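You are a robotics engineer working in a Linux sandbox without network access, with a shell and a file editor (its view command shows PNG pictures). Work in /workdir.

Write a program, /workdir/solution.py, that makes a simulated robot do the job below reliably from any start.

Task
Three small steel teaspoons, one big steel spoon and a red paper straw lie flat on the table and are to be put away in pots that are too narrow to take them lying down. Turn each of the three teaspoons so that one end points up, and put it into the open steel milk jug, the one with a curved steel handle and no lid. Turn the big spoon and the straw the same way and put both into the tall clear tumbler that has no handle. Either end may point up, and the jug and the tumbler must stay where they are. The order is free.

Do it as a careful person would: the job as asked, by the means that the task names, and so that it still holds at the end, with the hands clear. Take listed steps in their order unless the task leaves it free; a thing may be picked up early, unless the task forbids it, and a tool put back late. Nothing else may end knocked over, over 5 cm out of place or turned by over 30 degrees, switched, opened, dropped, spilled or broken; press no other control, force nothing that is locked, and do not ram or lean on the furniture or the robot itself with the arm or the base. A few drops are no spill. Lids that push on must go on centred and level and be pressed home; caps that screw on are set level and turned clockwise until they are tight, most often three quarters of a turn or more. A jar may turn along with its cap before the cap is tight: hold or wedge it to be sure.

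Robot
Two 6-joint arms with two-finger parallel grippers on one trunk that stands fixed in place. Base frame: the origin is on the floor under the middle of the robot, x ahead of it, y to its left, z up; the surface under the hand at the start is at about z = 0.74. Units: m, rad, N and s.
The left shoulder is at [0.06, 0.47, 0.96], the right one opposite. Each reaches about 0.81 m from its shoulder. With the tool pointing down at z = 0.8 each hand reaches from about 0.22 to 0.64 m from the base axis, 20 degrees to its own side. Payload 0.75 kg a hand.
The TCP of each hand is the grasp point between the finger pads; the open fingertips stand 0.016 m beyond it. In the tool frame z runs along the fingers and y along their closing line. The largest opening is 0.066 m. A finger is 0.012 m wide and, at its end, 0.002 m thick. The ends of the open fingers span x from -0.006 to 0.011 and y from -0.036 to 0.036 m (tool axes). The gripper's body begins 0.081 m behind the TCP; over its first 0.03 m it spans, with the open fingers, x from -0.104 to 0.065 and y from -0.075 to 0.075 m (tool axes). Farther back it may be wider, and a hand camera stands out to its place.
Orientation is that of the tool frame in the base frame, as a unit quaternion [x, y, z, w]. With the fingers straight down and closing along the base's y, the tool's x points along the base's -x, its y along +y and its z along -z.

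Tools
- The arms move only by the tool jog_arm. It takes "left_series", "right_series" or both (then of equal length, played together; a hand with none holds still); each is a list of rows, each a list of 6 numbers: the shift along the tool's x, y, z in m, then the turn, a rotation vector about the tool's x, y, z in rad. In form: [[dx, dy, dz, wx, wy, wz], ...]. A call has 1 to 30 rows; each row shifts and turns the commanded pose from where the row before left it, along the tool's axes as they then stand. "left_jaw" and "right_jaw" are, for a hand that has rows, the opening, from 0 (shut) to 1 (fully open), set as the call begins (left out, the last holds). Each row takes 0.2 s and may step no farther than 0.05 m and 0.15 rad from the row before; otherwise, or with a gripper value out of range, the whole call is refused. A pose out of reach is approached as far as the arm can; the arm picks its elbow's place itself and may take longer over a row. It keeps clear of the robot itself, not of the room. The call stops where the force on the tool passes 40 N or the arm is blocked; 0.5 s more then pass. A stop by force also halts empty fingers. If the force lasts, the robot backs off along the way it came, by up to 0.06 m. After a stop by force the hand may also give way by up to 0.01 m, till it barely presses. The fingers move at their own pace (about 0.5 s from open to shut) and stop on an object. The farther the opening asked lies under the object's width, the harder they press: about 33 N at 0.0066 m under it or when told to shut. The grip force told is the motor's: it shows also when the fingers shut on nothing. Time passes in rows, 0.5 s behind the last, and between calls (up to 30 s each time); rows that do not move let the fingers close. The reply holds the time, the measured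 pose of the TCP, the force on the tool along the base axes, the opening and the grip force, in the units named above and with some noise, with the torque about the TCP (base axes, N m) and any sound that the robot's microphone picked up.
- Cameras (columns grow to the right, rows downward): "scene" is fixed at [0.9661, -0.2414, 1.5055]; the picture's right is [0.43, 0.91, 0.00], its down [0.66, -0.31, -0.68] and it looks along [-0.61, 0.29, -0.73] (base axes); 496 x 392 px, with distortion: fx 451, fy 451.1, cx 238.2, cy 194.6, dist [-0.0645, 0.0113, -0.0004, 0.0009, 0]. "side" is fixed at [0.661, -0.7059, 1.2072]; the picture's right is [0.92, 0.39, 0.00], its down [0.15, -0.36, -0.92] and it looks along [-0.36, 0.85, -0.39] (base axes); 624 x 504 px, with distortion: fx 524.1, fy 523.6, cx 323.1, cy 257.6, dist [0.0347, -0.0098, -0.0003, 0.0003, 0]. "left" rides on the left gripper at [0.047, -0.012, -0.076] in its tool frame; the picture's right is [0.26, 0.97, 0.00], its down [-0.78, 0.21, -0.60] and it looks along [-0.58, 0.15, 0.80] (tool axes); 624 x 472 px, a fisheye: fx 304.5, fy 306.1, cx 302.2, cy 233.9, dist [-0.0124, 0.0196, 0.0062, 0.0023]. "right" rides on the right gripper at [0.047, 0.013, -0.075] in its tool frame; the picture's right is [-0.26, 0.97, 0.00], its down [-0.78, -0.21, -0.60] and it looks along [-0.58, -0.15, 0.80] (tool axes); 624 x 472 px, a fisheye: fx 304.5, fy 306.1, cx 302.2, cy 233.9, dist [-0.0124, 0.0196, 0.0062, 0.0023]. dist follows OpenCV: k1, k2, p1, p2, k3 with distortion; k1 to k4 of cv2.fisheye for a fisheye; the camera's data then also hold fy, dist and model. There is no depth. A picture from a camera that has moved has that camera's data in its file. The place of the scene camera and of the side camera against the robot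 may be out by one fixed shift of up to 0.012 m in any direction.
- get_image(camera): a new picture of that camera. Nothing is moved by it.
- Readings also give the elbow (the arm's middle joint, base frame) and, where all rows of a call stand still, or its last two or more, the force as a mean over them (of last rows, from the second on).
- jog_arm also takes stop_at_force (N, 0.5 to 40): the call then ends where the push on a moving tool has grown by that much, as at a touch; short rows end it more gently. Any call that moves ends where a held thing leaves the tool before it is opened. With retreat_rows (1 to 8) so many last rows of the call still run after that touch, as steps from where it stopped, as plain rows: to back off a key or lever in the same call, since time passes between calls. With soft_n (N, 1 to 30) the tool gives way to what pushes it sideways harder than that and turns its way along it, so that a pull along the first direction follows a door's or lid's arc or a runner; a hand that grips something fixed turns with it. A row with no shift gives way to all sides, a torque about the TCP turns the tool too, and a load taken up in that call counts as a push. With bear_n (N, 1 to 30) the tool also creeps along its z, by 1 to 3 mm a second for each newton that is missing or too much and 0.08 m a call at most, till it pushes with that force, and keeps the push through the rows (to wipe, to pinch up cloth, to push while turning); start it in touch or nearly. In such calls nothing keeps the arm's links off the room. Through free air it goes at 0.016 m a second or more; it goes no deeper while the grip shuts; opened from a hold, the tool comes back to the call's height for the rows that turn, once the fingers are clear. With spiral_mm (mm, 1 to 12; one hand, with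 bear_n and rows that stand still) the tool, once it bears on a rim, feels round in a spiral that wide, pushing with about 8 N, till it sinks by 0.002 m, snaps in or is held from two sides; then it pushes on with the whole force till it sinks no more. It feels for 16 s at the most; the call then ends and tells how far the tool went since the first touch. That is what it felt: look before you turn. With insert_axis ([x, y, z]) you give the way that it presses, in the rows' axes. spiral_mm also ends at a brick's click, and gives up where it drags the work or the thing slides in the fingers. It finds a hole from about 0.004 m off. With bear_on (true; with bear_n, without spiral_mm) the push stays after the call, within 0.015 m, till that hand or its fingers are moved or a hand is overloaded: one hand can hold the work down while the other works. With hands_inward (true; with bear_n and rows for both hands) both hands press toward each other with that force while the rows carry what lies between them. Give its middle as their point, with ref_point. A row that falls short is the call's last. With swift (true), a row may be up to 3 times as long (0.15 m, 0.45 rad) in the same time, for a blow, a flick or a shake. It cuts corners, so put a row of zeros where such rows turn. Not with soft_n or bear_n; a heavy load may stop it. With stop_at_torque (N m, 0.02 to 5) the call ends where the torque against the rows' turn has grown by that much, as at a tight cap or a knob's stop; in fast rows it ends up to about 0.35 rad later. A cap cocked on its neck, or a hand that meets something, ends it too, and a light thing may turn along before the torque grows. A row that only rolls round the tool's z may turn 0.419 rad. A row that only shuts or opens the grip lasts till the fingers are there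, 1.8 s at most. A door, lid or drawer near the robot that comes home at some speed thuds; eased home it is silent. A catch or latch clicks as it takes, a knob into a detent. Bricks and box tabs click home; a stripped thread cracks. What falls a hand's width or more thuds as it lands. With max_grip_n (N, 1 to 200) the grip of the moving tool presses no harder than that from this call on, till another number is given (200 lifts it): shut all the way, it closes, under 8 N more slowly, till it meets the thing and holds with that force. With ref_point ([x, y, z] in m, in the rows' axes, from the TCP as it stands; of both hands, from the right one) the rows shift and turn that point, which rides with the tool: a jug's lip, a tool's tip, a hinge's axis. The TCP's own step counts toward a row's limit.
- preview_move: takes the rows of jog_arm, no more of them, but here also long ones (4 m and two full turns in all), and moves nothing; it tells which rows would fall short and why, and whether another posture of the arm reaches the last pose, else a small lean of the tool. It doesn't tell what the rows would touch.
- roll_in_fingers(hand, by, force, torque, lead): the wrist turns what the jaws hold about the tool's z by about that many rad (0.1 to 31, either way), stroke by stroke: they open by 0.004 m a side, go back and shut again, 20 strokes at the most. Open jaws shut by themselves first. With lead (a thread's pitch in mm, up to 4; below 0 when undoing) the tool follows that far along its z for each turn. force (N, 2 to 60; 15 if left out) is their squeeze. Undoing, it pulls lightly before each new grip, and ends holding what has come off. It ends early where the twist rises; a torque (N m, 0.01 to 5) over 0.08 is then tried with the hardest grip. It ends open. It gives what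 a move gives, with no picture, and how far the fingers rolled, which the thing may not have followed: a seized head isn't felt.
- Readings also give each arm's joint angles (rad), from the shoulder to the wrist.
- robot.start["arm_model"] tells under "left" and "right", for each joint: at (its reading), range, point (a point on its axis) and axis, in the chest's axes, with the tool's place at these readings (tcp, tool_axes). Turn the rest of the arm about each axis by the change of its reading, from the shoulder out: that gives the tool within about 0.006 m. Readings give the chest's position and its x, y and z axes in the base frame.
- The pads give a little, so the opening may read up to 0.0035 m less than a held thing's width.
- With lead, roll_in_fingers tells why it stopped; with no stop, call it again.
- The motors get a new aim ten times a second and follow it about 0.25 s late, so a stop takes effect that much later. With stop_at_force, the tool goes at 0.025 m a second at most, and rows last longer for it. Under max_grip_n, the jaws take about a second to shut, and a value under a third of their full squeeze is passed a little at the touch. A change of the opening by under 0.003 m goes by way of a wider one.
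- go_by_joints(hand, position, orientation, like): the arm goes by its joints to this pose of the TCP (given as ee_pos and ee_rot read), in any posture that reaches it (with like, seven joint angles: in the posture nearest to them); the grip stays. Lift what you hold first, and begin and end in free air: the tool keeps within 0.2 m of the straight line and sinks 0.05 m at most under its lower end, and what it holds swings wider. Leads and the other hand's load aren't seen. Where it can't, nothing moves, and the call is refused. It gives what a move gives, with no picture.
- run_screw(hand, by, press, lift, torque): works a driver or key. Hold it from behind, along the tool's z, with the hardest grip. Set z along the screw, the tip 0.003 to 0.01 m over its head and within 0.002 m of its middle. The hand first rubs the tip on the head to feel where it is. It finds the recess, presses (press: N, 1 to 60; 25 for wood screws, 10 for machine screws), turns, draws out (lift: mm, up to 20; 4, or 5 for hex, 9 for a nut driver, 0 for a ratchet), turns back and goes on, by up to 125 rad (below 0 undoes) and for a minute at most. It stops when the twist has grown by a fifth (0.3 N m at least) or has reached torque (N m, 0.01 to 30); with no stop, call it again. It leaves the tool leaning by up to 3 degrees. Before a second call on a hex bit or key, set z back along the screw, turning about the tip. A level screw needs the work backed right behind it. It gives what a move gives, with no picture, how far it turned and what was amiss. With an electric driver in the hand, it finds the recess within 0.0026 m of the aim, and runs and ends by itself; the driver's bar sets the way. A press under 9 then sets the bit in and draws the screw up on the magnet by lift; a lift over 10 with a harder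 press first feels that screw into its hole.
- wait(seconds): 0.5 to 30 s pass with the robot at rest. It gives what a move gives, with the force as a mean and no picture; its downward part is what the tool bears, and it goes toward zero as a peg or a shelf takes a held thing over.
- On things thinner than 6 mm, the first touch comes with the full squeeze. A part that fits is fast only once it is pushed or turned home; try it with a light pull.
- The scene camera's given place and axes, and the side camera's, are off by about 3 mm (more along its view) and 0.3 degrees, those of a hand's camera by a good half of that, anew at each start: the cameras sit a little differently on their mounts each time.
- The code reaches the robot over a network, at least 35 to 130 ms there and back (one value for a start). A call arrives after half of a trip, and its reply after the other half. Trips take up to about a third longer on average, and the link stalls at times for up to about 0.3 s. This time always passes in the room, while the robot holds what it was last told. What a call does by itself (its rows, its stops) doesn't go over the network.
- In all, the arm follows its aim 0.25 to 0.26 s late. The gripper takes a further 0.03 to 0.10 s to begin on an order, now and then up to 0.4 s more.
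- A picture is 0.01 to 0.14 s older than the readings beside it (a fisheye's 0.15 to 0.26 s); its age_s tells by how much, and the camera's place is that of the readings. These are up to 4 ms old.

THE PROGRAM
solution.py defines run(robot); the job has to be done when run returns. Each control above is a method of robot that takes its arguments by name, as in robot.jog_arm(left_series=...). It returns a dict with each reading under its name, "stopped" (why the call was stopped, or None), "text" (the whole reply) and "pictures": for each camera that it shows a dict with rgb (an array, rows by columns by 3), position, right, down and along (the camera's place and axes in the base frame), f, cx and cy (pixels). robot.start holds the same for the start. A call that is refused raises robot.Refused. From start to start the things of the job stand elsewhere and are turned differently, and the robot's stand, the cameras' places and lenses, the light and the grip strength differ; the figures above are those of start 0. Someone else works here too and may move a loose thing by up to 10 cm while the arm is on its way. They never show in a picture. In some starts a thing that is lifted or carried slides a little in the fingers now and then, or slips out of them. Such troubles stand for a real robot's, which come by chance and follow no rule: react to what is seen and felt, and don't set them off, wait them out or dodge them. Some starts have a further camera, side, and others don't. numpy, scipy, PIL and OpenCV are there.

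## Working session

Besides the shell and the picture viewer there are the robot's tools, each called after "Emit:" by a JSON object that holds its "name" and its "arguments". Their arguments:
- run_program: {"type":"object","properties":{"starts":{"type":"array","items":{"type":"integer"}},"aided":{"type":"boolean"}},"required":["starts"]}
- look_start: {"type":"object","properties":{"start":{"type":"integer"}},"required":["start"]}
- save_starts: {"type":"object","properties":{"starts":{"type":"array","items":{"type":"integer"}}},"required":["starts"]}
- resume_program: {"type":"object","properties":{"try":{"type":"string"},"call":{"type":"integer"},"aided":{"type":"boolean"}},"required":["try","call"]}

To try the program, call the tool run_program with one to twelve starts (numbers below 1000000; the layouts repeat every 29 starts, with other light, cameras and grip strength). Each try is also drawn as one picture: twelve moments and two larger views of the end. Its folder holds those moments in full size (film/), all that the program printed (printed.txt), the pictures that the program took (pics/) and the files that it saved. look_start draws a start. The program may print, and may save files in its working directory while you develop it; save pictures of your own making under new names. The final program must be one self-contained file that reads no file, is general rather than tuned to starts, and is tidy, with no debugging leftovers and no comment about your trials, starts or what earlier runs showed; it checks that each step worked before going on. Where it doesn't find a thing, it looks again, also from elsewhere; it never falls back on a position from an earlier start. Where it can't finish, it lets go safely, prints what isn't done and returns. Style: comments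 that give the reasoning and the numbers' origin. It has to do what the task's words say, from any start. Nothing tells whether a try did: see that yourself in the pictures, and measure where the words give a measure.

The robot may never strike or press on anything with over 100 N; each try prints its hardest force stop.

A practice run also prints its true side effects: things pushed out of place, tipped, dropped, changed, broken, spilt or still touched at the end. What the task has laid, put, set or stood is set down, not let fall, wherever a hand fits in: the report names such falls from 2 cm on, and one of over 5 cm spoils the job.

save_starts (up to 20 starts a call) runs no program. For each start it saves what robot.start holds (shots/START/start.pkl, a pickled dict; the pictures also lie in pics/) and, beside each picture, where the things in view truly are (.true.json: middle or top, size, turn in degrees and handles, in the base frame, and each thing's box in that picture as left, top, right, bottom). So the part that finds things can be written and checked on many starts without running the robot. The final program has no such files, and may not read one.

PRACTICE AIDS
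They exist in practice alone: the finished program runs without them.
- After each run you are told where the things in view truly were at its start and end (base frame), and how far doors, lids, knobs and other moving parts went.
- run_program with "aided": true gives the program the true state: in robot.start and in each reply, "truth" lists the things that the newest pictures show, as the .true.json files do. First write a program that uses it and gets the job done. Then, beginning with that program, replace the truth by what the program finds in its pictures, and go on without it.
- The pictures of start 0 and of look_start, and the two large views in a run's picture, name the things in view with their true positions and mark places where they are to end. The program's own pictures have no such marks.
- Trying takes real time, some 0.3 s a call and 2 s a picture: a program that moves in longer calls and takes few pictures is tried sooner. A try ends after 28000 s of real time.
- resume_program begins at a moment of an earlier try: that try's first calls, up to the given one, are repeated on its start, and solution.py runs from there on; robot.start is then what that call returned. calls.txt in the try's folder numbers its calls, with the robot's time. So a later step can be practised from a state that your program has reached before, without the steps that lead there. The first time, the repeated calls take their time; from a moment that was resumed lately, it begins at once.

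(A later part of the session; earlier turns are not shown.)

```bash
cd /workdir; ls; ls src dev runs; wc -l src/*; cat dev/build.sh; cat src/10_base.py src/20_arm.py
```

```text
dev
pics
runs
shots
solution.py
src
start0
v
dev:
arm0.py
arm1.py
ba.py
build.sh
calls.py
common.py
desc.py
e1.py
e2.py
e3.py
e4.py
ed.py
fit.py
kin.py
mk_cache.py
mk_cal.py
mk_sets.py
mont.py
o.sh
off.py
rec.py
run_views.py
summ.py
t_cal.py
t_find.py
t_find2.py
t_hold.py
t_hold2.py
t_kin.py
t_lag.py
t_lag2.py
t_odd.py
t_plan.py
t_pot.py
t_pot2.py
t_pot3.py
t_prof.py
t_res.py
t_ring.py
t_sag.py
t_sag2.py
t_sets.py
v1.py
v2.py
vp.py

runs:
003_start0
004_start0
005_start1
005_start10
005_start11
005_start13
005_start16
005_start21
005_start22
005_start25
005_start27
005_start5
005_start6
005_start7
007_start13
007_start25
008_start6
009_start0
009_start11
009_start26
009_start9

src:
10_base.py
20_arm.py
30_view.py
40_calibrate.py
50_find.py
60_plan.py
70_job.py
  141 src/10_base.py
  137 src/20_arm.py
  148 src/30_view.py
  125 src/40_calibrate.py
  305 src/50_find.py
  286 src/60_plan.py
  301 src/70_job.py
 1443 total
#!/bin/bash
cd /workdir
if [ "$1" = final ]; then cat src/*.py > solution.py; else cat src/*.py dev/rec.py > solution.py; fi
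python3 -c "import ast;ast.parse(open('solution.py').read())"; wc -l solution.py
from dataclasses import dataclass, field, replace
from itertools import combinations, product

import cv2
import numpy as np
from scipy.spatial.transform import Rotation

UP = np.array([0.0, 0.0, 1.0])
TABLE = 0.74                  # height of the table top, from the robot's description
FULL_GAP = 0.066              # largest opening of the fingers
FINGERTIP = 0.016             # the fingertips stand this far beyond the TCP
JOINTS = [0, 1, 3, 4, 5, 6]   # of the seven readings, the third is a dummy


class Setback(Exception):
    """A step didn't work out; the caller makes the hands safe and looks again."""


# ---------------------------------------------------------------- geometry

def rot(vector):
    return Rotation.from_rotvec(vector).as_matrix()


def rotvec(matrix):
    return Rotation.from_matrix(matrix).as_rotvec()


def norm(v):
    return np.linalg.norm(v, axis=-1)


def unit(v):
    v = np.asarray(v, float)
    return v / norm(v)[..., None]


def level(heading):
    """The level unit vector(s) of that heading."""
    heading = np.asarray(heading, float)
    return np.stack([np.cos(heading), np.sin(heading), 0 * heading], -1)


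def heading_of(v):
    return np.arctan2(v[..., 1], v[..., 0])


def wrapped(angle, period=2 * np.pi):
    return (angle + period / 2) % period - period / 2


def all_of(*choices):
    """Every combination of the choices, as one flat array for each."""
    return [grid.ravel() for grid in np.meshgrid(*choices, indexing="ij")]


def at_height(xy, z):
    xy = np.asarray(xy, float)[..., :2]
    return np.concatenate([xy, np.zeros_like(xy[..., :1]) + z], -1)


def tool_frame(heading, pitch, roll=0.0):
    """The tool's axes with its -x side toward `heading`, and its fingers swung by `pitch`
    from straight down toward that side; `roll` then leans it about the heading."""
    heading, pitch, roll = np.broadcast_arrays(heading, pitch, roll)
    ahead = level(heading)
    up = np.cos(roll)[..., None] * UP + np.sin(roll)[..., None] * np.cross(ahead, UP)
    cos, sin = np.cos(pitch)[..., None], np.sin(pitch)[..., None]
    x, z = -cos * ahead - sin * up, sin * ahead - cos * up
    return np.stack([x, np.cross(z, x), z], -1)


def hanging_frame(heading, dip):
    """The tool's axes with its -x side down and its fingers pointing toward `heading`,
    `dip` below the level. A thing that sticks out on the -x side then hangs down."""
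    return tool_frame(np.asarray(heading) + np.pi, np.asarray(dip) - np.pi / 2)


# ---------------------------------------------------------------- the arms

class Kinematics:
    """Forward and inverse kinematics of one arm, for arrays of postures or poses."""

    def __init__(self, model, chest):
        self.at = np.array(model["at"])[JOINTS]
        self.limits = np.array(model["range"])[JOINTS]
        self.axes = unit(np.array(model["axis"])[JOINTS])
        self.points = np.array(model["point"])[JOINTS] + chest
        self.tcp = np.array(model["tcp"]) + chest
        self.tool = Rotation.from_matrix(np.array(model["tool_axes"]).T).as_matrix()
        self.shoulder, elbow, wrist = self.points[[1, 2, 4]]
        self.lengths = norm(elbow - self.shoulder), norm(wrist - elbow)
        self.wrist_in_tool = self.tool.T @ (wrist - self.tcp)
        self.azimuth = heading_of(wrist - self.shoulder)
        out = level(self.azimuth)
        self.slopes = [np.arctan2(v[2], v @ out) for v in (elbow - self.shoulder, wrist - elbow)]
        forearm = self.forearm_axes(self.azimuth, self.slopes[1])
        self.signs = np.sign([self.axes[0, 2], self.axes[3] @ forearm[0],
                              self.axes[5] @ self.tool[:, 2]])
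        self.straight = forearm @ self.forward(np.r_[self.at[:3], 0, 0, 0])[1]

    @staticmethod
    def forearm_axes(azimuth, slope):
        along = level(azimuth) * np.cos(slope)[..., None] + UP * np.sin(slope)[..., None]
        across = level(azimuth + np.pi / 2)
        return np.stack([along, across, np.cross(along, across)], -2)

    def forward(self, q):
        """The TCP, the tool's axes, and a point and the direction of each joint's axis."""
        turn, shift, points, axes = np.eye(3), np.zeros(q.shape[:-1] + (3,)), [], []
        for k, (axis, point) in enumerate(zip(self.axes, self.points)):
            points.append(turn @ point + shift)
            angle = (q[..., k] - self.at[k])[..., None, None]
            cross = np.cross(np.eye(3), axis)
            turn = turn @ (np.eye(3) + np.sin(angle) * cross + (1 - np.cos(angle)) * cross @ cross)
            shift = points[-1] - turn @ point
            axes.append(turn @ axis)
        return turn @ self.tcp + shift, turn @ self.tool, np.stack(points, -2), np.stack(axes, -2)

    def inverse(self, tcp, tool):
        """The elbow-up posture with a positive wrist bend, or NaN where there is none.

        Keeping to one branch, 12 degrees clear of the straight wrist, means that no path between
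        two postures crosses the singularity, where the arm would pick its own way. The last
        12 mm of reach and 6 degrees of each range are left for corrections."""
        upper, lower = self.lengths
        reach = tcp + tool @ self.wrist_in_tool - self.shoulder
        span = np.clip(norm(reach), 0.05, upper + lower - 1e-6)
        azimuth, rise = heading_of(reach), np.arcsin(reach[..., 2] / norm(reach))
        first = rise + np.arccos((upper ** 2 + span ** 2 - lower ** 2) / (2 * upper * span))
        second = rise - np.arccos((lower ** 2 + span ** 2 - upper ** 2) / (2 * lower * span))
        m = self.forearm_axes(azimuth, second) @ tool @ self.straight.T
        q = np.stack([self.at[0] + self.signs[0] * (azimuth - self.azimuth),
                      self.at[1] + self.slopes[0] - first,
                      self.at[2] + self.slopes[1] - self.slopes[0] - second + first,
                      self.signs[1] * np.arctan2(m[..., 1, 0], -m[..., 2, 0]),
                      np.arccos(np.clip(m[..., 0, 0], -1, 1)),
                      self.signs[2] * np.arctan2(m[..., 0, 1], m[..., 0, 2])], -1)
        spare = np.minimum(q - self.limits[:, 0], self.limits[:, 1] - q).min(-1)
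        good = (span < upper + lower - 0.012) & (spare > np.radians(6)) & (q[..., 4] > np.radians(12))
        return np.where(good[..., None], q, np.nan)


class Arm:
    """One arm, commanded in true joint angles: the readings plus calibrated offsets."""

    # Friction holds a soft joint this far short of its command, whichever way it last turned.
    # Like the sag below, it is the measured gap between commands and readings.
    FRICTION = np.radians([0.18, 0.95, 0.48, 0.3, 0.3, 0.33])

    def __init__(self, robot, name):
        self.robot, self.name = robot, name
        self.side = 1 if name == "left" else -1
        self.kin = Kinematics(robot.start["arm_model"][name], np.array(robot.start["chest position"]))
        # Calibration: joint offsets, a shift of the whole arm, and the camera's turn and shift
        # on its mount.
        self.errors = np.zeros(15)
        self.held = None
        self.note(robot.start)
        self.rebase()

    def note(self, reply):
        self.reply = reply
        self.reading = np.array(reply[self.name + "_joint angles"])[JOINTS]
        self.gap = reply[self.name + "_finger_gap"]

    def rebase(self):
        """Take the measured pose for the commanded one, which it roughly is after a stop."""
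        self.aim, self.drag, self.trim = self.reading.copy(), np.zeros(6), np.zeros(6)
        self.command = self.kin.forward(self.reading)[:2]
        self.in_step = False

    def take_over(self):
        """Rows add to the commanded pose, which is never told; so command a known one."""
        self.rebase()
        self.in_step = True
        tcp, tool = self.command_for(self.aim)
        self.note(self.robot.go_by_joints(hand=self.name, position=tcp.tolist(),
                                          orientation=Rotation.from_matrix(tool).as_quat().tolist(),
                                          like=list(self.reply[self.name + "_joint angles"])))
        self.command = tcp, tool

    @property
    def q(self):
        return self.reading + self.errors[:6]

    @property
    def goal(self):
        return self.aim + self.errors[:6]

    def pose(self, q=None):
        tcp, tool = self.kin.forward(self.q if q is None else q)[:2]
        return tcp + self.errors[6:9], tool

    def balls(self):
        """Balls, in tool axes, that cover the hand and what it holds."""
        return np.vstack([hand_balls(self.gap)] + ([self.held.balls()] if self.held else []))

    def posture(self, tcp, tool):
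        return self.kin.inverse(tcp - self.errors[6:9], tool)

    def line(self, start, tcp, tool, step):
        """Postures along the straight way from the posture `start` to a pose."""
        tcp0, tool0 = self.pose(start)
        turn = rotvec(tool @ tool0.T)
        count = int(max(norm(tcp - tcp0) / step, norm(turn) / 0.08)) + 1
        share = np.arange(1, count + 1)[:, None] / count
        return self.posture(tcp0 + share * (tcp - tcp0), rot(share * turn) @ tool0)

    def sweep(self, start, end):
        """Postures from one to another with all joints in step, one row's worth apart."""
        fine = start + np.linspace(0, 1, 21)[:, None] * (end - start)
        tcp, tool = self.pose(fine)
        turns = norm(rotvec(tool[1:] @ tool[:-1].transpose(0, 2, 1)))
        count = int(20 * max(norm(np.diff(tcp, axis=0)).max() / 0.035, turns.max() / 0.13,
                             np.abs(end - start).max() / 20 / 0.15)) + 1
        return start + np.arange(1, count + 1)[:, None] / count * (end - start)

    def rows_to(self, command):
        """Rows that take the commanded pose to `command`, within the limits of a row."""
        (tcp0, tool0), (tcp, tool) = self.command, command
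        turn = rotvec(tool0.T @ tool)
        count = int(max(norm(tcp - tcp0) / 0.048, norm(turn) / 0.145)) + 1
        self.command = command
        return [[*((tool0 @ rot(turn * k / count)).T @ (tcp - tcp0) / count), *(turn / count)]
                for k in range(count)]

    def send(self, rows, gap=None):
        for first in range(0, len(rows), 30):
            order = {self.name + "_series": [[float(v) for v in row] for row in rows[first:first + 30]]}
            if gap is not None:
                order[self.name + "_jaw"] = min(1.0, gap / FULL_GAP)
            self.note(self.robot.jog_arm(**order))
            if self.reply["stopped"] or "as far as the arm can" in self.reply["text"]:
                self.rebase()
                raise Setback(f"the {self.name} arm stopped: {self.reply['stopped'] or 'out of reach'}")

    def command_for(self, aim):
        """The pose to command for the joints to come to rest at the readings `aim`."""
        # Gravity bends the elbow by 0.4 degrees, the shoulder by 4 for each metre of lever.
        tcp, _, points, _ = self.kin.forward(aim)
        lever = norm(((tcp + points[4]) / 2 - points[1])[:2])
        sag = np.radians([0, 4 * lever - 0.4, 0.4, 0, 0, 0])
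        return self.kin.forward(aim - sag + self.drag + self.trim)[:2]

    def follow(self, postures, gap=None):
        """Go through the postures, commanding each joint ahead by its sag and friction."""
        if np.isnan(postures).any():
            raise Setback(f"the {self.name} arm can't reach that far")
        rows = []
        for aim in postures - self.errors[:6]:
            # Friction swings over to its other side within the first half degree of a reversal.
            self.drag = np.clip(self.drag + 4 * (aim - self.aim), -self.FRICTION, self.FRICTION)
            self.aim = aim
            rows += self.rows_to(self.command_for(aim))
        self.send(rows, gap)

    def move(self, tcp, tool, step=0.015, gap=None):
        self.follow(self.line(self.goal, tcp, tool, step), gap)

    def make_up(self):
        """Let a move that goes on the same way make up for what the joints are short of their aim."""
        self.trim = np.clip(self.trim + self.aim - self.reading, -0.025, 0.025)
        self.aim = self.reading.copy()

    def ease(self):
        """Stop pressing and stay: the force reading is then free of friction, and far from a stop."""
        self.aim, self.drag, self.trim = self.reading.copy(), np.zeros(6), np.zeros(6)
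        self.send(self.rows_to(self.command_for(self.aim)))

    def rise(self, height):
        """Straight up from wherever the hand is."""
        tcp, tool = self.command
        self.send([row for share in np.linspace(0, 1, int(height / 0.015) + 2)[1:]
                   for row in self.rows_to((tcp + share * height * UP, tool))])

    def set_gap(self, gap):
        self.send([[0.0] * 6] * 2, gap)
```

```bash
cd /workdir; cat src/30_view.py src/40_calibrate.py
```

```text
# ---------------------------------------------------------------- the robot's shape

# The plate that the arms stand on, as the cameras show it: front, underside, top, half width.
PLATE_FRONT, PLATE_UNDER, PLATE_TOP, PLATE_HALF = 0.174, 0.771, 0.834, 0.58
CAMERA_IN_TOOL = np.array([0.047, 0.0, -0.076])
# Balls (x, y, z, radius; tool axes) that cover the gripper's body: the large housing on its -x
# side, the rail, the motor and wrist, and the small camera on the +x side.
HOUSING_BALLS = np.array([(-0.093, -0.008, -0.114, 0.025), (-0.093, 0.008, -0.114, 0.025), (-0.06, 0.0, -0.122, 0.02)])
BODY_BALLS = np.array(
    [(x, y, -0.092, 0.017) for x in (-0.02, 0.02) for y in (-0.06, -0.03, 0.0, 0.03, 0.06)]
    + [(0.0, y, -0.072, 0.012) for y in (-0.066, 0.066)]
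    + [(-0.005, 0.0, z, 0.04) for z in (-0.125, -0.16, -0.2)]
    + [(0.054, y, -0.084, 0.013) for y in (-0.01, 0.01)])
# Cross-sections of a finger from its tip back: z, least and greatest x, thickness.
FINGER_SECTIONS = np.array([(0.016, -0.005, 0.008, 0.002), (-0.012, -0.017, 0.019, 0.014),
                            (-0.044, -0.03, 0.031, 0.024), (-0.07, -0.022, 0.022, 0.027)])


def finger_balls(gap):
    """Balls along both edges of both fingers, at this opening."""
    z = np.array([0.013, 0.004, -0.008, -0.024, -0.044, -0.062])
    low, high, thick = (np.interp(-z, -FINGER_SECTIONS[:, 0], FINGER_SECTIONS[:, k]) for k in (1, 2, 3))
    radius = np.maximum(thick / 2, 0.003)
    return np.concatenate([np.column_stack([x, side * (gap + thick) / 2, z, radius])
                           for side in (1, -1) for x in (low + radius, high - radius)])


def arm_balls(arm, q, in_tool):
    """Centres and radii of the balls `in_tool`, and of the forearm and upper arm, at postures q."""
    tcp, tool, points, _ = arm.kin.forward(q)
    shoulder, elbow, wrist = (points[..., k:k + 1, :] for k in (1, 2, 4))
    share = np.linspace(0.15, 1, 6)[:, None]
    centres = np.concatenate([tcp[..., None, :] + in_tool[:, :3] @ np.swapaxes(tool, -1, -2),
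                              wrist + share * (elbow - wrist), elbow + share * (shoulder - elbow)], -2)
    return centres + arm.errors[6:9], np.r_[in_tool[:, 3], [0.04] * 12]


def hand_balls(gap):
    return np.vstack([finger_balls(gap), BODY_BALLS, HOUSING_BALLS])


# ---------------------------------------------------------------- pictures

class View:
    """A picture, its lens, and the best known pose of its camera."""

    def __init__(self, picture, arms, carrier, error):
        self.rgb = np.asarray(picture["rgb"], np.float32)
        self.focal = np.array([picture["f"], picture.get("fy", picture["f"])])
        self.centre = np.array([picture["cx"], picture["cy"]])
        self.dist = np.array(picture.get("dist", np.zeros(5)), float)
        self.fisheye = picture.get("model") == "fisheye"
        axes = np.column_stack([picture["right"], picture["down"], picture["along"]])
        self.told = np.array(picture["position"], float), Rotation.from_matrix(axes).as_matrix()
        self.carrier, self.error = carrier, error
        self.states = [(arm, arm.reading.copy(), arm.gap) for arm in arms]
        if carrier:
            self.reading, self.gap = carrier.reading.copy(), carrier.gap
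            tcp, tool = carrier.kin.forward(self.reading)[:2]
            self.mount = tool.T @ (self.told[0] - tcp), tool.T @ self.told[1]
        self.correct()

    def correct(self):
        """Set the pose from the arm's calibration and the view's own error (a turn and a shift)."""
        place, axes = self.told
        if self.carrier:
            errors = self.carrier.errors
            tcp, tool = self.carrier.pose(self.reading + errors[:6])
            place, axes = tcp + tool @ (self.mount[0] + errors[12:]), tool @ rot(errors[9:12]) @ self.mount[1]
        self.place, self.axes = place + self.error[3:], rot(self.error[:3]) @ axes
        self.clear = None

    def lens(self, ray):
        """Pixels of directions given in the camera's axes; far outside for those out of view."""
        d = self.dist
        off_axis = np.hypot(ray[..., 0], ray[..., 1]) + 1e-12
        angle = np.arctan2(off_axis, ray[..., 2])
        if self.fisheye:
            a = np.minimum(angle, 1.6)
            bent = a * (1 + a ** 2 * (d[0] + a ** 2 * (d[1] + a ** 2 * (d[2] + a ** 2 * d[3]))))
            flat = ray[..., :2] * (bent / off_axis)[..., None]
        else:
            # Beyond 1 rad, far outside the picture, the distortion polynomial would fold back.
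            r = np.tan(np.minimum(angle, 1.0))
            x, y = ray[..., 0] * r / off_axis, ray[..., 1] * r / off_axis
            gain = 1 + r ** 2 * (d[0] + r ** 2 * (d[1] + r ** 2 * d[4]))
            flat = np.stack([x * gain + 2 * d[2] * x * y + d[3] * (r ** 2 + 2 * x * x),
                             y * gain + 2 * d[3] * x * y + d[2] * (r ** 2 + 2 * y * y)], -1)
        return flat * self.focal + self.centre

    def project(self, points):
        return self.lens((points - self.place) @ self.axes)

    def sample(self, image, points):
        """The values of an image of this view at 3D points (an array of rows of points)."""
        pixels = self.project(points).astype(np.float32)
        return cv2.remap(image, pixels[..., 0], pixels[..., 1], cv2.INTER_LINEAR)

    def unhidden(self):
        """1 where the picture shows the room, 0 where it shows the robot or the lens's dark rim."""
        if self.clear is not None:
            return self.clear
        mask = np.ones(self.rgb.shape[:2], np.uint8)
        if self.fisheye:
            rows, columns = np.indices(mask.shape)
            mask[np.hypot(columns - self.centre[0], rows - self.centre[1]) > 1.1 * self.focal[0]] = 0
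        for arm, reading, gap in self.states:
            if arm is self.carrier:
                continue
            centres, radii = arm_balls(arm, reading + arm.errors[:6], hand_balls(gap))
            sizes = 1.1 * self.focal[0] * (radii + 0.004) / norm(centres - self.place)
            for pixel, size in zip(self.project(centres), sizes):
                cv2.circle(mask, (int(pixel[0]), int(pixel[1])), int(size) + 1, 0, -1)
        if self.carrier:
            self.hide_own_fingers(mask)
        mask[:2] = mask[-2:] = mask[:, :2] = mask[:, -2:] = 0
        self.clear = mask.astype(np.float32)
        return self.clear

    def hide_own_fingers(self, mask):
        """Blank the fingers slice by slice (the fisheye bends their edges), and the rail."""
        def blank(points):
            pixels = self.lens((points - self.mount[0]) @ self.mount[1])
            cv2.fillConvexPoly(mask, cv2.convexHull(pixels.reshape(-1, 2).astype(np.int32)), 0)

        z = np.linspace(FINGERTIP, -0.07, 16)
        low, high, thick = (np.interp(-z, -FINGER_SECTIONS[:, 0], FINGER_SECTIONS[:, k]) for k in (1, 2, 3))
        for side in (1, -1):
            corners = np.stack([np.column_stack([x, side * (self.gap / 2 + y), z])
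                                for x in (low, high) for y in (0 * thick, thick)], 1)
            for k in range(len(z) - 1):
                blank(corners[k:k + 2])
        for y in np.arange(-0.08, 0.08, 0.01):
            blank(np.array([(0.012, y + dy, z) for dy in (0, 0.01) for z in (-0.065, -0.09)]))
        # The camera sits up to 2 mm off its told place, which is 6 pixels at the fingertips.
        mask[:] = cv2.erode(mask, np.ones((11, 11), np.uint8))

    def sees(self, points):
        """Whether the robot leaves the view of these points (an array of rows of points) free."""
        free = self.sample(self.unhidden(), points) > 0.99
        # Where the sight line is level with the plate, it must be in front of it or beside it.
        for height in (PLATE_UNDER, PLATE_TOP):
            share = (height - points[..., 2]) / np.maximum(self.place[2] - points[..., 2], 1e-3)
            x, y = (points[..., k] + share * (self.place[k] - points[..., k]) for k in (0, 1))
            free &= (share < 0) | (x > PLATE_FRONT + 0.004) | (np.abs(y) > PLATE_HALF)
        return free


# ---------------------------------------------------------------- calibration

CELL = 0.002   # of the maps of the table; about one pixel of the fixed cameras
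GRID = np.stack(np.meshgrid(np.arange(0.12, 0.82, CELL), np.arange(-0.56, 0.56, CELL), indexing="ij"), -1)


def blur(image, sigma, weight=None):
    if weight is None:
        return cv2.GaussianBlur(image, (0, 0), sigma)
    weight = weight.astype(np.float32)
    return blur(image * weight, sigma) / (blur(weight, sigma) + 1e-4)


def steepness(view, points):
    """The sine of the angle at which the view looks down on the points."""
    return (view.place[2] - points[..., 2]) / norm(points - view.place)


def grain_map(view):
    """The fine pattern of the table as seen from above, and where the view shows it."""
    points = at_height(GRID, TABLE)
    seen = view.sees(points) & (steepness(view, points) > 0.35)
    light = view.sample(np.log(blur(view.rgb[..., 0] + view.rgb[..., 1], 0.7) + 10), points)
    # Wood grain has a contrast of about 4 %; stronger edges are cut down to count no more.
    return np.tanh((blur(light, 0.7, seen) - blur(light, 4, seen)) / 0.04) * seen, seen


def match_patches(first, second, search):
    """For patches of one grain map: their place, their place in another, and a weight matrix.

    The weight follows the shape of the correlation peak, as grain fixes only the way across it."""
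    half, stride = 20, 32
    shared = cv2.blur((first[1] & second[1]).astype(np.float32), (2 * half + 1,) * 2)
    padded = np.pad(second[0], search)
    for i, j in np.argwhere(shared[half:-half:stride, half:-half:stride] > 0.75) * stride:
        score = cv2.matchTemplate(padded[i:i + 2 * (half + search) + 1, j:j + 2 * (half + search) + 1],
                                  first[0][i:i + 2 * half + 1, j:j + 2 * half + 1], cv2.TM_CCOEFF_NORMED)
        a, b = np.unravel_index(score.argmax(), score.shape)
        if score[a, b] < 0.45 or min(a, b) == 0 or max(a, b) == 2 * search:
            continue
        peak = score[a - 1:a + 2, b - 1:b + 2].astype(float)
        slope = np.array([peak[2, 1] - peak[0, 1], peak[1, 2] - peak[1, 0]]) / 2
        twist = (peak[0, 2] + peak[2, 0] - peak[0, 0] - peak[2, 2]) / 4
        bend = np.array([[2 * peak[1, 1] - peak[0, 1] - peak[2, 1], twist],
                         [twist, 2 * peak[1, 1] - peak[1, 0] - peak[1, 2]]])
        sharpness, ways = np.linalg.eigh(bend)
        if sharpness[0] > 1e-4:
            shift = np.clip(np.linalg.solve(bend, slope), -1, 1) + [a - search, b - search]
            place = GRID[i + half, j + half]
            yield place, place + CELL * shift, (ways * np.sqrt(sharpness / (1.05 - peak[1, 1]))).T * 3 / CELL


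def table_hits(view, rays):
    """Where rays (camera's axes) meet the table, and how that moves with the view's error."""
    rays = rays @ view.axes.T
    rays = rays * ((TABLE - view.place[2]) / rays[:, 2:])
    by_shift = np.zeros((len(rays), 2, 3))
    by_shift[:, 0, 0] = by_shift[:, 1, 1] = 1
    by_shift[:, :, 2] = -rays[:, :2] / rays[:, 2:]
    by_turn = np.cross(rays[:, None], by_shift)
    return (view.place + rays)[:, :2], np.concatenate([by_turn, by_shift], -1)


def pose_by_arm_errors(view):
    """How a hand camera's turn and place change with each of its arm's errors."""
    place, axes, columns = view.place, view.axes, []
    for k in range(len(view.carrier.errors)):
        view.carrier.errors[k] += 1e-4
        view.correct()
        columns.append(np.r_[rotvec(view.axes @ axes.T), view.place - place] / 1e-4)
        view.carrier.errors[k] -= 1e-4
    view.correct()
    return np.column_stack(columns)


def calibrate(views, arms):
    """Find the errors of arms and cameras that make all views agree on the table's pattern.

    This is a bundle adjustment on a plane. It returns the share of matches that agree."""
    # Expected sizes, from the robot's description: tools 2 to 6 degrees and some millimetres
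    # off, hand cameras 0.2 degrees and 2 mm on their mounts, fixed ones 0.3 degrees and 12 mm.
    # What is left for the single picture of a hand is sag and play.
    unknowns = {id(arm.errors): (arm.errors, [0.025] * 6 + [0.004] * 3 + [0.003] * 3 + [0.0017] * 3)
                for arm in arms}
    for view in views:
        unknowns[id(view.error)] = view.error, [0.005] * 3 + [0.002 if view.carrier else 0.007] * 3
    ends = np.cumsum([len(values) for values, _ in unknowns.values()])
    slots = {key: slice(end - len(unknowns[key][0]), end) for key, end in zip(unknowns, ends)}
    stiffness = np.concatenate([sizes for _, sizes in unknowns.values()]) ** -2.0
    agreeing = 0.0
    for search, leniency in ((22, 20), (10, 5), (4, 2)):
        maps, pairs = [grain_map(view) for view in views], []
        for i, j in combinations(range(len(views)), 2):
            found = [np.array(column) for column in zip(*match_patches(maps[i], maps[j], search))]
            if found:
                rays = [(at_height(xy, TABLE) - views[k].place) @ views[k].axes for k, xy in zip((i, j), found)]
                pairs.append((i, j, rays, found[2]))
        chains = np.zeros((len(views), 6, ends[-1]))
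        for view, chain in zip(views, chains):
            chain[:, slots[id(view.error)]] = np.eye(6)
            if view.carrier:
                chain[:, slots[id(view.carrier.errors)]] = pose_by_arm_errors(view)
        for turn in range(14):
            normal = np.diag(stiffness)
            pull = stiffness * np.concatenate([values for values, _ in unknowns.values()])
            trusts = [np.zeros(1)]
            for i, j, rays, weights in pairs:
                (a, by_a), (b, by_b) = table_hits(views[i], rays[0]), table_hits(views[j], rays[1])
                misses = (weights @ (a - b)[..., None])[..., 0]
                # Tall things and reflections give false matches: trust shrinks with the miss,
                # ever more strictly. Patches overlap and pairs share views, so each counts a third.
                trusts.append(1 / (1 + (norm(misses) / max(1, leniency * 0.7 ** turn)) ** 2))
                rows = (weights @ np.concatenate([by_a, -by_b], -1)).reshape(-1, 12)
                weighted, chain = rows.T * np.repeat(trusts[-1], 2) / 3, np.vstack(chains[[i, j]])
                normal += chain.T @ (weighted @ rows) @ chain
                pull += chain.T @ (weighted @ misses.ravel())
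            step = np.linalg.solve(normal, pull)
            for key, (values, _) in unknowns.items():
                values -= step[slots[key]]
            for view in views:
                view.correct()
            agreeing = np.mean(np.concatenate(trusts) > 0.3)
    return agreeing
```

```bash
cd /workdir; cat src/50_find.py
```

```text
# ---------------------------------------------------------------- the things and how to find them

@dataclass(frozen=True)
class Kind:
    """Something to be put away. Sizes here and below are as the cameras measure them."""
    name: str
    length: float
    pot: str
    count: int

    @property
    def is_spoon(self):
        return "spoon" in self.name

    def half_width(self, share):
        """At shares of the length, from -0.5 (the handle's end) to 0.5 (the bowl's tip)."""
        if not self.is_spoon:
            return 0.003 + 0 * share
        bowl = 0.103 * np.sqrt(np.maximum(1 - ((share - 0.34) / 0.16) ** 2, 0))
        return self.length * np.maximum(bowl, 0.022 - 0.026 * share)


KINDS = [Kind("teaspoon", 0.14, "jug", 3), Kind("big spoon", 0.189, "tumbler", 1),
         Kind("straw", 0.197, "tumbler", 1)]


@dataclass(eq=False)
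class Thing:
    """A thing that lies on the table: its middle, and the heading of the end that is to go down."""
    kind: Kind
    place: np.ndarray
    heading: float
    score: float = 0.0

    def points(self, along, across=0.0):
        along, across = np.broadcast_arrays(along, across)
        return self.place[..., None, :] + turned(np.stack([along, across], -1), self.heading)

    def distance(self, places):
        """From the thing's middle line."""
        along, across = np.moveaxis(turned(places - self.place, -self.heading), -1, 0)
        return np.hypot(np.maximum(np.abs(along) - self.kind.length / 2, 0), across)

    def covers(self, other):
        """Whether both are fits to the same thing: a good part of this one lies on the other."""
        return np.mean(other.distance(self.points(np.linspace(-0.5, 0.5, 30) * self.kind.length)) < 0.008) > 0.3


@dataclass(eq=False)
class Pot:
    """The jug or the tumbler: its axis, and the heading of the jug's spout."""
    name: str
    rim: float
    radius: float
    spout: float
    place: np.ndarray = None
    heading: float = 0.0
    contents: list = field(default_factory=list)

    def outline(self):
        """Points of the rim, about the axis, with the spout toward x."""
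        angles = np.linspace(-np.pi, np.pi, 40, endpoint=False)
        radii = self.radius + self.spout * np.maximum(1 - np.abs(angles), 0) ** 2
        return radii[:, None] * level(angles)[:, :2]


def empty_pots():
    return {"jug": Pot("jug", 0.849, 0.035, 0.009), "tumbler": Pot("tumbler", 0.854, 0.038, 0.0)}


def turned(points, heading):
    return points @ rot(heading * UP)[:2, :2].T


def read_map(image, points):
    """A map's values at places given as an array of rows of points."""
    cells = ((points[..., :2] - GRID[0, 0]) / CELL).astype(np.float32)
    return cv2.remap(image, cells[..., 1], cells[..., 0], cv2.INTER_LINEAR, borderMode=cv2.BORDER_REPLICATE)


def best_fits(score, places, headings, count):
    """Up to `count` separate peaks of score(places, heading), each as (value, place, heading)."""
    places = places[::len(places) // 30000 + 1]
    coarse = np.array([score(places, heading) for heading in headings])
    peaks, fits = coarse.max(0, initial=-np.inf), []
    while len(fits) < count and np.isfinite(peaks).any():
        place, heading = places[peaks.argmax()], headings[coarse[:, peaks.argmax()].argmax()]
        peaks[norm(places - place) < 0.025] = -np.inf
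        turn = np.ptp(headings) / len(headings)
        for step in (0.002, 0.001, 0.0005):
            turn /= 2
            near = place + step * np.array(list(product(range(-3, 4), repeat=2)))
            fine = np.array([score(near, heading + k * turn) for k in range(-2, 3)])
            k, n = np.unravel_index(fine.argmax(), fine.shape)
            place, heading = near[n], heading + (k - 2) * turn
        fits.append((float(fine.max()), place, heading))
    return fits


def rim_edges(views, height):
    """The edges that the views agree on at this height, as doubled-angle vectors.

    Doubling the angle makes both flanks of a thin bright line count alike. Edges at other
    heights fall on different places in each view and average out."""
    points = at_height(GRID, height)
    total, count = 0, 0.3
    for view in views:
        seen = view.sees(points) & (steepness(view, points) > 0.3)
        down, across = np.gradient(view.sample(np.log(view.rgb.sum(-1) + 30), points))
        doubled = np.dstack([down ** 2 - across ** 2, 2 * down * across])
        total = total + doubled * (seen / (down ** 2 + across ** 2 + 0.04 ** 2))[..., None]
        count = count + seen
    return blur((total / count[..., None]).astype(np.float32), 0.6)


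def fit_rim(pot, views, places, headings):
    """The best fit of the pot's rim among these places and headings: score, place, heading."""
    edges, outline = rim_edges(views, pot.rim), pot.outline()
    normals = heading_of(np.roll(outline, 1, 0) - np.roll(outline, -1, 0)) + np.pi / 2

    def score(places, heading):
        def at(offset):
            points = places[:, None] + turned(outline + offset * level(normals)[:, :2], heading)
            return (read_map(edges, points) * level(2 * (normals + heading))[:, :2]).sum(-1)

        # A rim is a thin line, and it shows all round, not on a part of the outline only.
        sectors = (at(0.0) - (at(0.006) + at(-0.006)) / 2).reshape(len(places), 10, -1).mean(-1)
        return sectors.mean(1) - 0.5 * sectors.std(1)

    return best_fits(score, places, headings, 1)[0]


def colour_channels(rgb):
    """Log brightness and warmth (red over blue), in units of what tells steel from wood."""
    total = rgb.sum(-1) + 30
    return np.dstack([np.log(total) / 0.4, (rgb[..., 0] - rgb[..., 2]) / total / 0.08])


def behind_pots(view, points, pots):
    """Whether the sight lines to the points pass through an opaque pot or its handle."""
    hidden = np.zeros(points.shape[:-1], bool)
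    for pot in pots:
        for height in np.linspace(TABLE + 0.01, pot.rim, 5):
            share = (height - points[..., 2:]) / (view.place[2] - points[..., 2:])
            hidden |= norm((points + share * (view.place - points))[..., :2] - pot.place) < pot.radius + 0.01
    return hidden


def local_median(channels, seen, width):
    """The median of each colour channel in a window so many cells wide."""
    medians = []
    for channel in channels.transpose(2, 0, 1):
        filled = np.where(seen, channel, blur(channel, 8, seen))
        levels = np.clip((filled + 2) * 12, 0, 255).astype(np.uint8)
        medians.append((cv2.medianBlur(levels, width) + 0.5) / 12 - 2)
    return np.dstack(medians)


def top_views(views, pots):
    """Each view's colours as seen from above, and its weight: resolution and steepness, 0 if hidden."""
    points = at_height(GRID, TABLE + 0.006)
    for view in views:
        slope = steepness(view, points)
        seen = view.sees(points) & (slope > 0.3) & ~behind_pots(view, points, pots)
        yield view.sample(view.rgb, points), seen * slope ** 2 * view.focal[0] / norm(points - view.place) / 1000


def weighted_mean(pairs, otherwise):
    total, weights = 0.02 * otherwise, 0.02
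    for image, weight in pairs:
        total, weights = total + (image.T * weight.T).T, weights + weight
    return (total.T / weights.T).T.astype(np.float32)


def table_maps(views, pots):
    """How much each place differs from the table round it (0 to 1; 0.5 if hidden), how red it is
    (about 0.09 on the straw's stripes taken together, 0 on steel), and whether it is hidden."""
    def oddness(rgb, weight):
        # 70 mm is near twice the width of the big spoon's bowl, so the median passes over it.
        channels = colour_channels(rgb)
        gap = norm(channels - local_median(channels, weight > 0, 35)) ** 3
        return gap / (1 + gap), weight

    tops = list(top_views(views, pots))
    colour = weighted_mean(tops, 100.0)
    return (weighted_mean((oddness(*top) for top in tops), 0.5),
            (colour @ np.float32([1, -2, 1])) / (colour.sum(-1) + 30),
            (sum(weight for _, weight in tops) == 0).astype(np.float32))


def clutter_heights(views, pots):
    """How high whatever stands on each place reaches: up to where the views see the table past it."""
    tops = list(top_views(views, pots))
    # Only the table and the towel are wide enough to set the median of a 140 mm window.
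    ground = local_median(colour_channels(weighted_mean(tops, 100.0)), sum(top[1] for top in tops) > 0, 71)
    votes = []
    for rgb, weight in tops:
        gaps = colour_channels(cv2.medianBlur(rgb, 5)) - ground
        # Each camera has its own gain and cast.
        gaps -= np.median(gaps[weight > 0], 0) if weight.any() else 0
        votes.append(np.dstack([(norm(gaps) < 1) & (weight > 0), weight > 0]).astype(np.float32))
    heights, standing = np.zeros(GRID.shape[:2]), True
    for height in np.arange(0.01, 0.15, 0.01):
        clear, seen = sum(read_map(vote, view.place[:2] + (GRID - view.place[:2]) * (view.place[2] - TABLE)
                                   / (view.place[2] - TABLE - height))
                          for view, vote in zip(views, votes)).transpose(2, 0, 1)
        standing &= clear < 0.25 * seen
        heights[standing] = height + 0.005
    # Along the plate too few views tell a thing from glare or from the floor past the table's edge.
    return heights * (GRID[..., 0] > PLATE_FRONT + 0.1)


def fit_things(kind, maps, places):
    """The best fits of the kind's outline among these places."""
    (odd, redness, hidden), length = maps, kind.length
    shaft = np.linspace(-0.46, 0.12 if kind.is_spoon else 0.46, 10)
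    beside = kind.half_width(shaft) + 0.005
    circle = level(np.radians(np.linspace(-145, 145, 10)))

    def score(places, heading):
        def at(along, across=0.0, image=odd):
            return read_map(image, Thing(kind, places, heading).points(along, across))

        def end(sign):
            inside = at(sign * (length / 2 - np.array([0.003, 0.007, 0.011]))).mean(1)
            beyond = at(sign * (length / 2 + np.array([0.004, 0.012, 0.022])))
            # An end that is out of sight counts neither for the fit nor against it.
            unseen = at(sign * (length / 2 - np.array([0.003])), image=hidden)[:, 0]
            return inside - (beyond[:, 0] + 2 * beyond.min(1)) / 3 + 0.3 * unseen

        def round_bowl(margin):
            return at(0.34 * length + (0.16 * length + margin) * circle[:, 0], (0.103 * length + margin) * circle[:, 1])

        along = shaft * length
        sides = (at(along, 0.001) + at(along, -0.001)) / 2 - np.maximum(at(along, beside), at(along, -beside))
        bowl = round_bowl(-0.004) - round_bowl(0.005)
        parts = np.array([sides.mean(1) - 0.5 * sides.std(1), end(-1),
                          bowl.mean(1) - 0.5 * bowl.std(1) if kind.is_spoon else end(1)])
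        red = at(np.linspace(0.24 if kind.is_spoon else -0.45, 0.45, 10) * length, image=redness).mean(1)
        tint = np.clip(1.4 - np.abs(red) / 0.06 if kind.is_spoon else red / 0.06, 0.4, 1)
        # Each part has to be there: a bright line or a blob alone makes no spoon.
        return (parts.mean(0) + parts.min(0)) / 2 * tint

    fits = best_fits(score, places, np.arange(0, 2 * np.pi, np.radians(5)), 12)
    return [Thing(kind, place, heading, value) for value, place, heading in fits]


def likely_places(maps, area):
    """A thing's middle lies on the thing, so only odd places are worth trying."""
    odd = maps[0]
    return GRID[(odd > 0.25) & (odd > blur(odd, 3) + 0.08) & area]


def find_things(views, pots, area=True, least=0.28):
    """What lies on the table, the surest first. A clear fit scores 0.4 to 0.8, chance about 0.2."""
    maps = table_maps(views, pots)
    places = likely_places(maps, area)
    if not len(places):
        return []
    found = []
    for thing in sorted((thing for kind in KINDS for thing in fit_things(kind, maps, places)),
                        key=lambda thing: -thing.score):
        if thing.score > least and not any(thing.covers(other) for other in found):
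            found.append(thing)
    return found


def novelty(view, other):
    """Where a picture shows something that another from the same place doesn't (0 to 1)."""
    new, old = (colour_channels(blur(picture.rgb, 0.8)) for picture in (view, other))
    # Exposure and glare change whole regions, far wider than a spoon's bowl (20 pixels).
    new -= local_median(new - old, np.ones(new.shape[:2], bool), 51)
    # A resting arm creeps by up to a pixel, so any value found in a 3 by 3 window is no news.
    window = np.ones((3, 3))
    gap = norm(new - np.clip(new, cv2.erode(old, window), cv2.dilate(old, window))) ** 2
    return (gap / (gap + 0.25 ** 2)).astype(np.float32)


def sight_hold(hold, shots):
    """How the thing really lies in the hand, from two pictures between which only that hand moved.

    `shots` holds (view, tcp, tool) for each. The fingers let the thing slide and swing only in
    their middle plane, so it is looked for there, as a line that starts at the pads."""
    way = unit(hold.tip - hold.top)
    grip = hold.top + way * (-hold.top[0] / way[0])
    swings, reaches = np.radians(np.arange(-75, 76)), np.arange(0.016, hold.kind.length, 0.002)
    ways = rot(swings[:, None] * [0, 1, 0]) @ way
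    # A spoon is bent by up to 6 mm either way.
    asides = np.arange(-3, 4)[:, None] * 0.002 * np.cross(ways, [0, 1, 0])[:, None, None]
    plane = (grip + reaches[:, None, None] * ways[:, None, None] + asides).reshape(len(swings), -1, 3)
    shown = np.array([view.sample(novelty(view, other), tcp + plane @ tool.T)
                      for (view, tcp, tool), (other, _, _) in zip(shots, shots[::-1])])
    shown = shown.reshape(2, len(swings), len(reaches), -1).mean(0)
    sums = np.cumsum(0.7 * shown.max(-1) + 0.3 * shown.mean(-1) - 0.3, 1)
    k, n = np.unravel_index(sums.argmax(), sums.shape)
    tip = grip + reaches[n] * ways[k]
    return replace(hold, tip=tip, top=tip - hold.kind.length * ways[k]), sums[k, n] / (n + 1) + 0.3


def news_in_mouth(pot, after, before):
    """The share of the pot's mouth in which the later of two pictures shows something new."""
    mouth = at_height(GRID[norm(GRID - pot.place) < pot.radius - 0.004], pot.rim)
    return np.mean(after.sample(novelty(after, before), mouth[None]) > 0.5)
```

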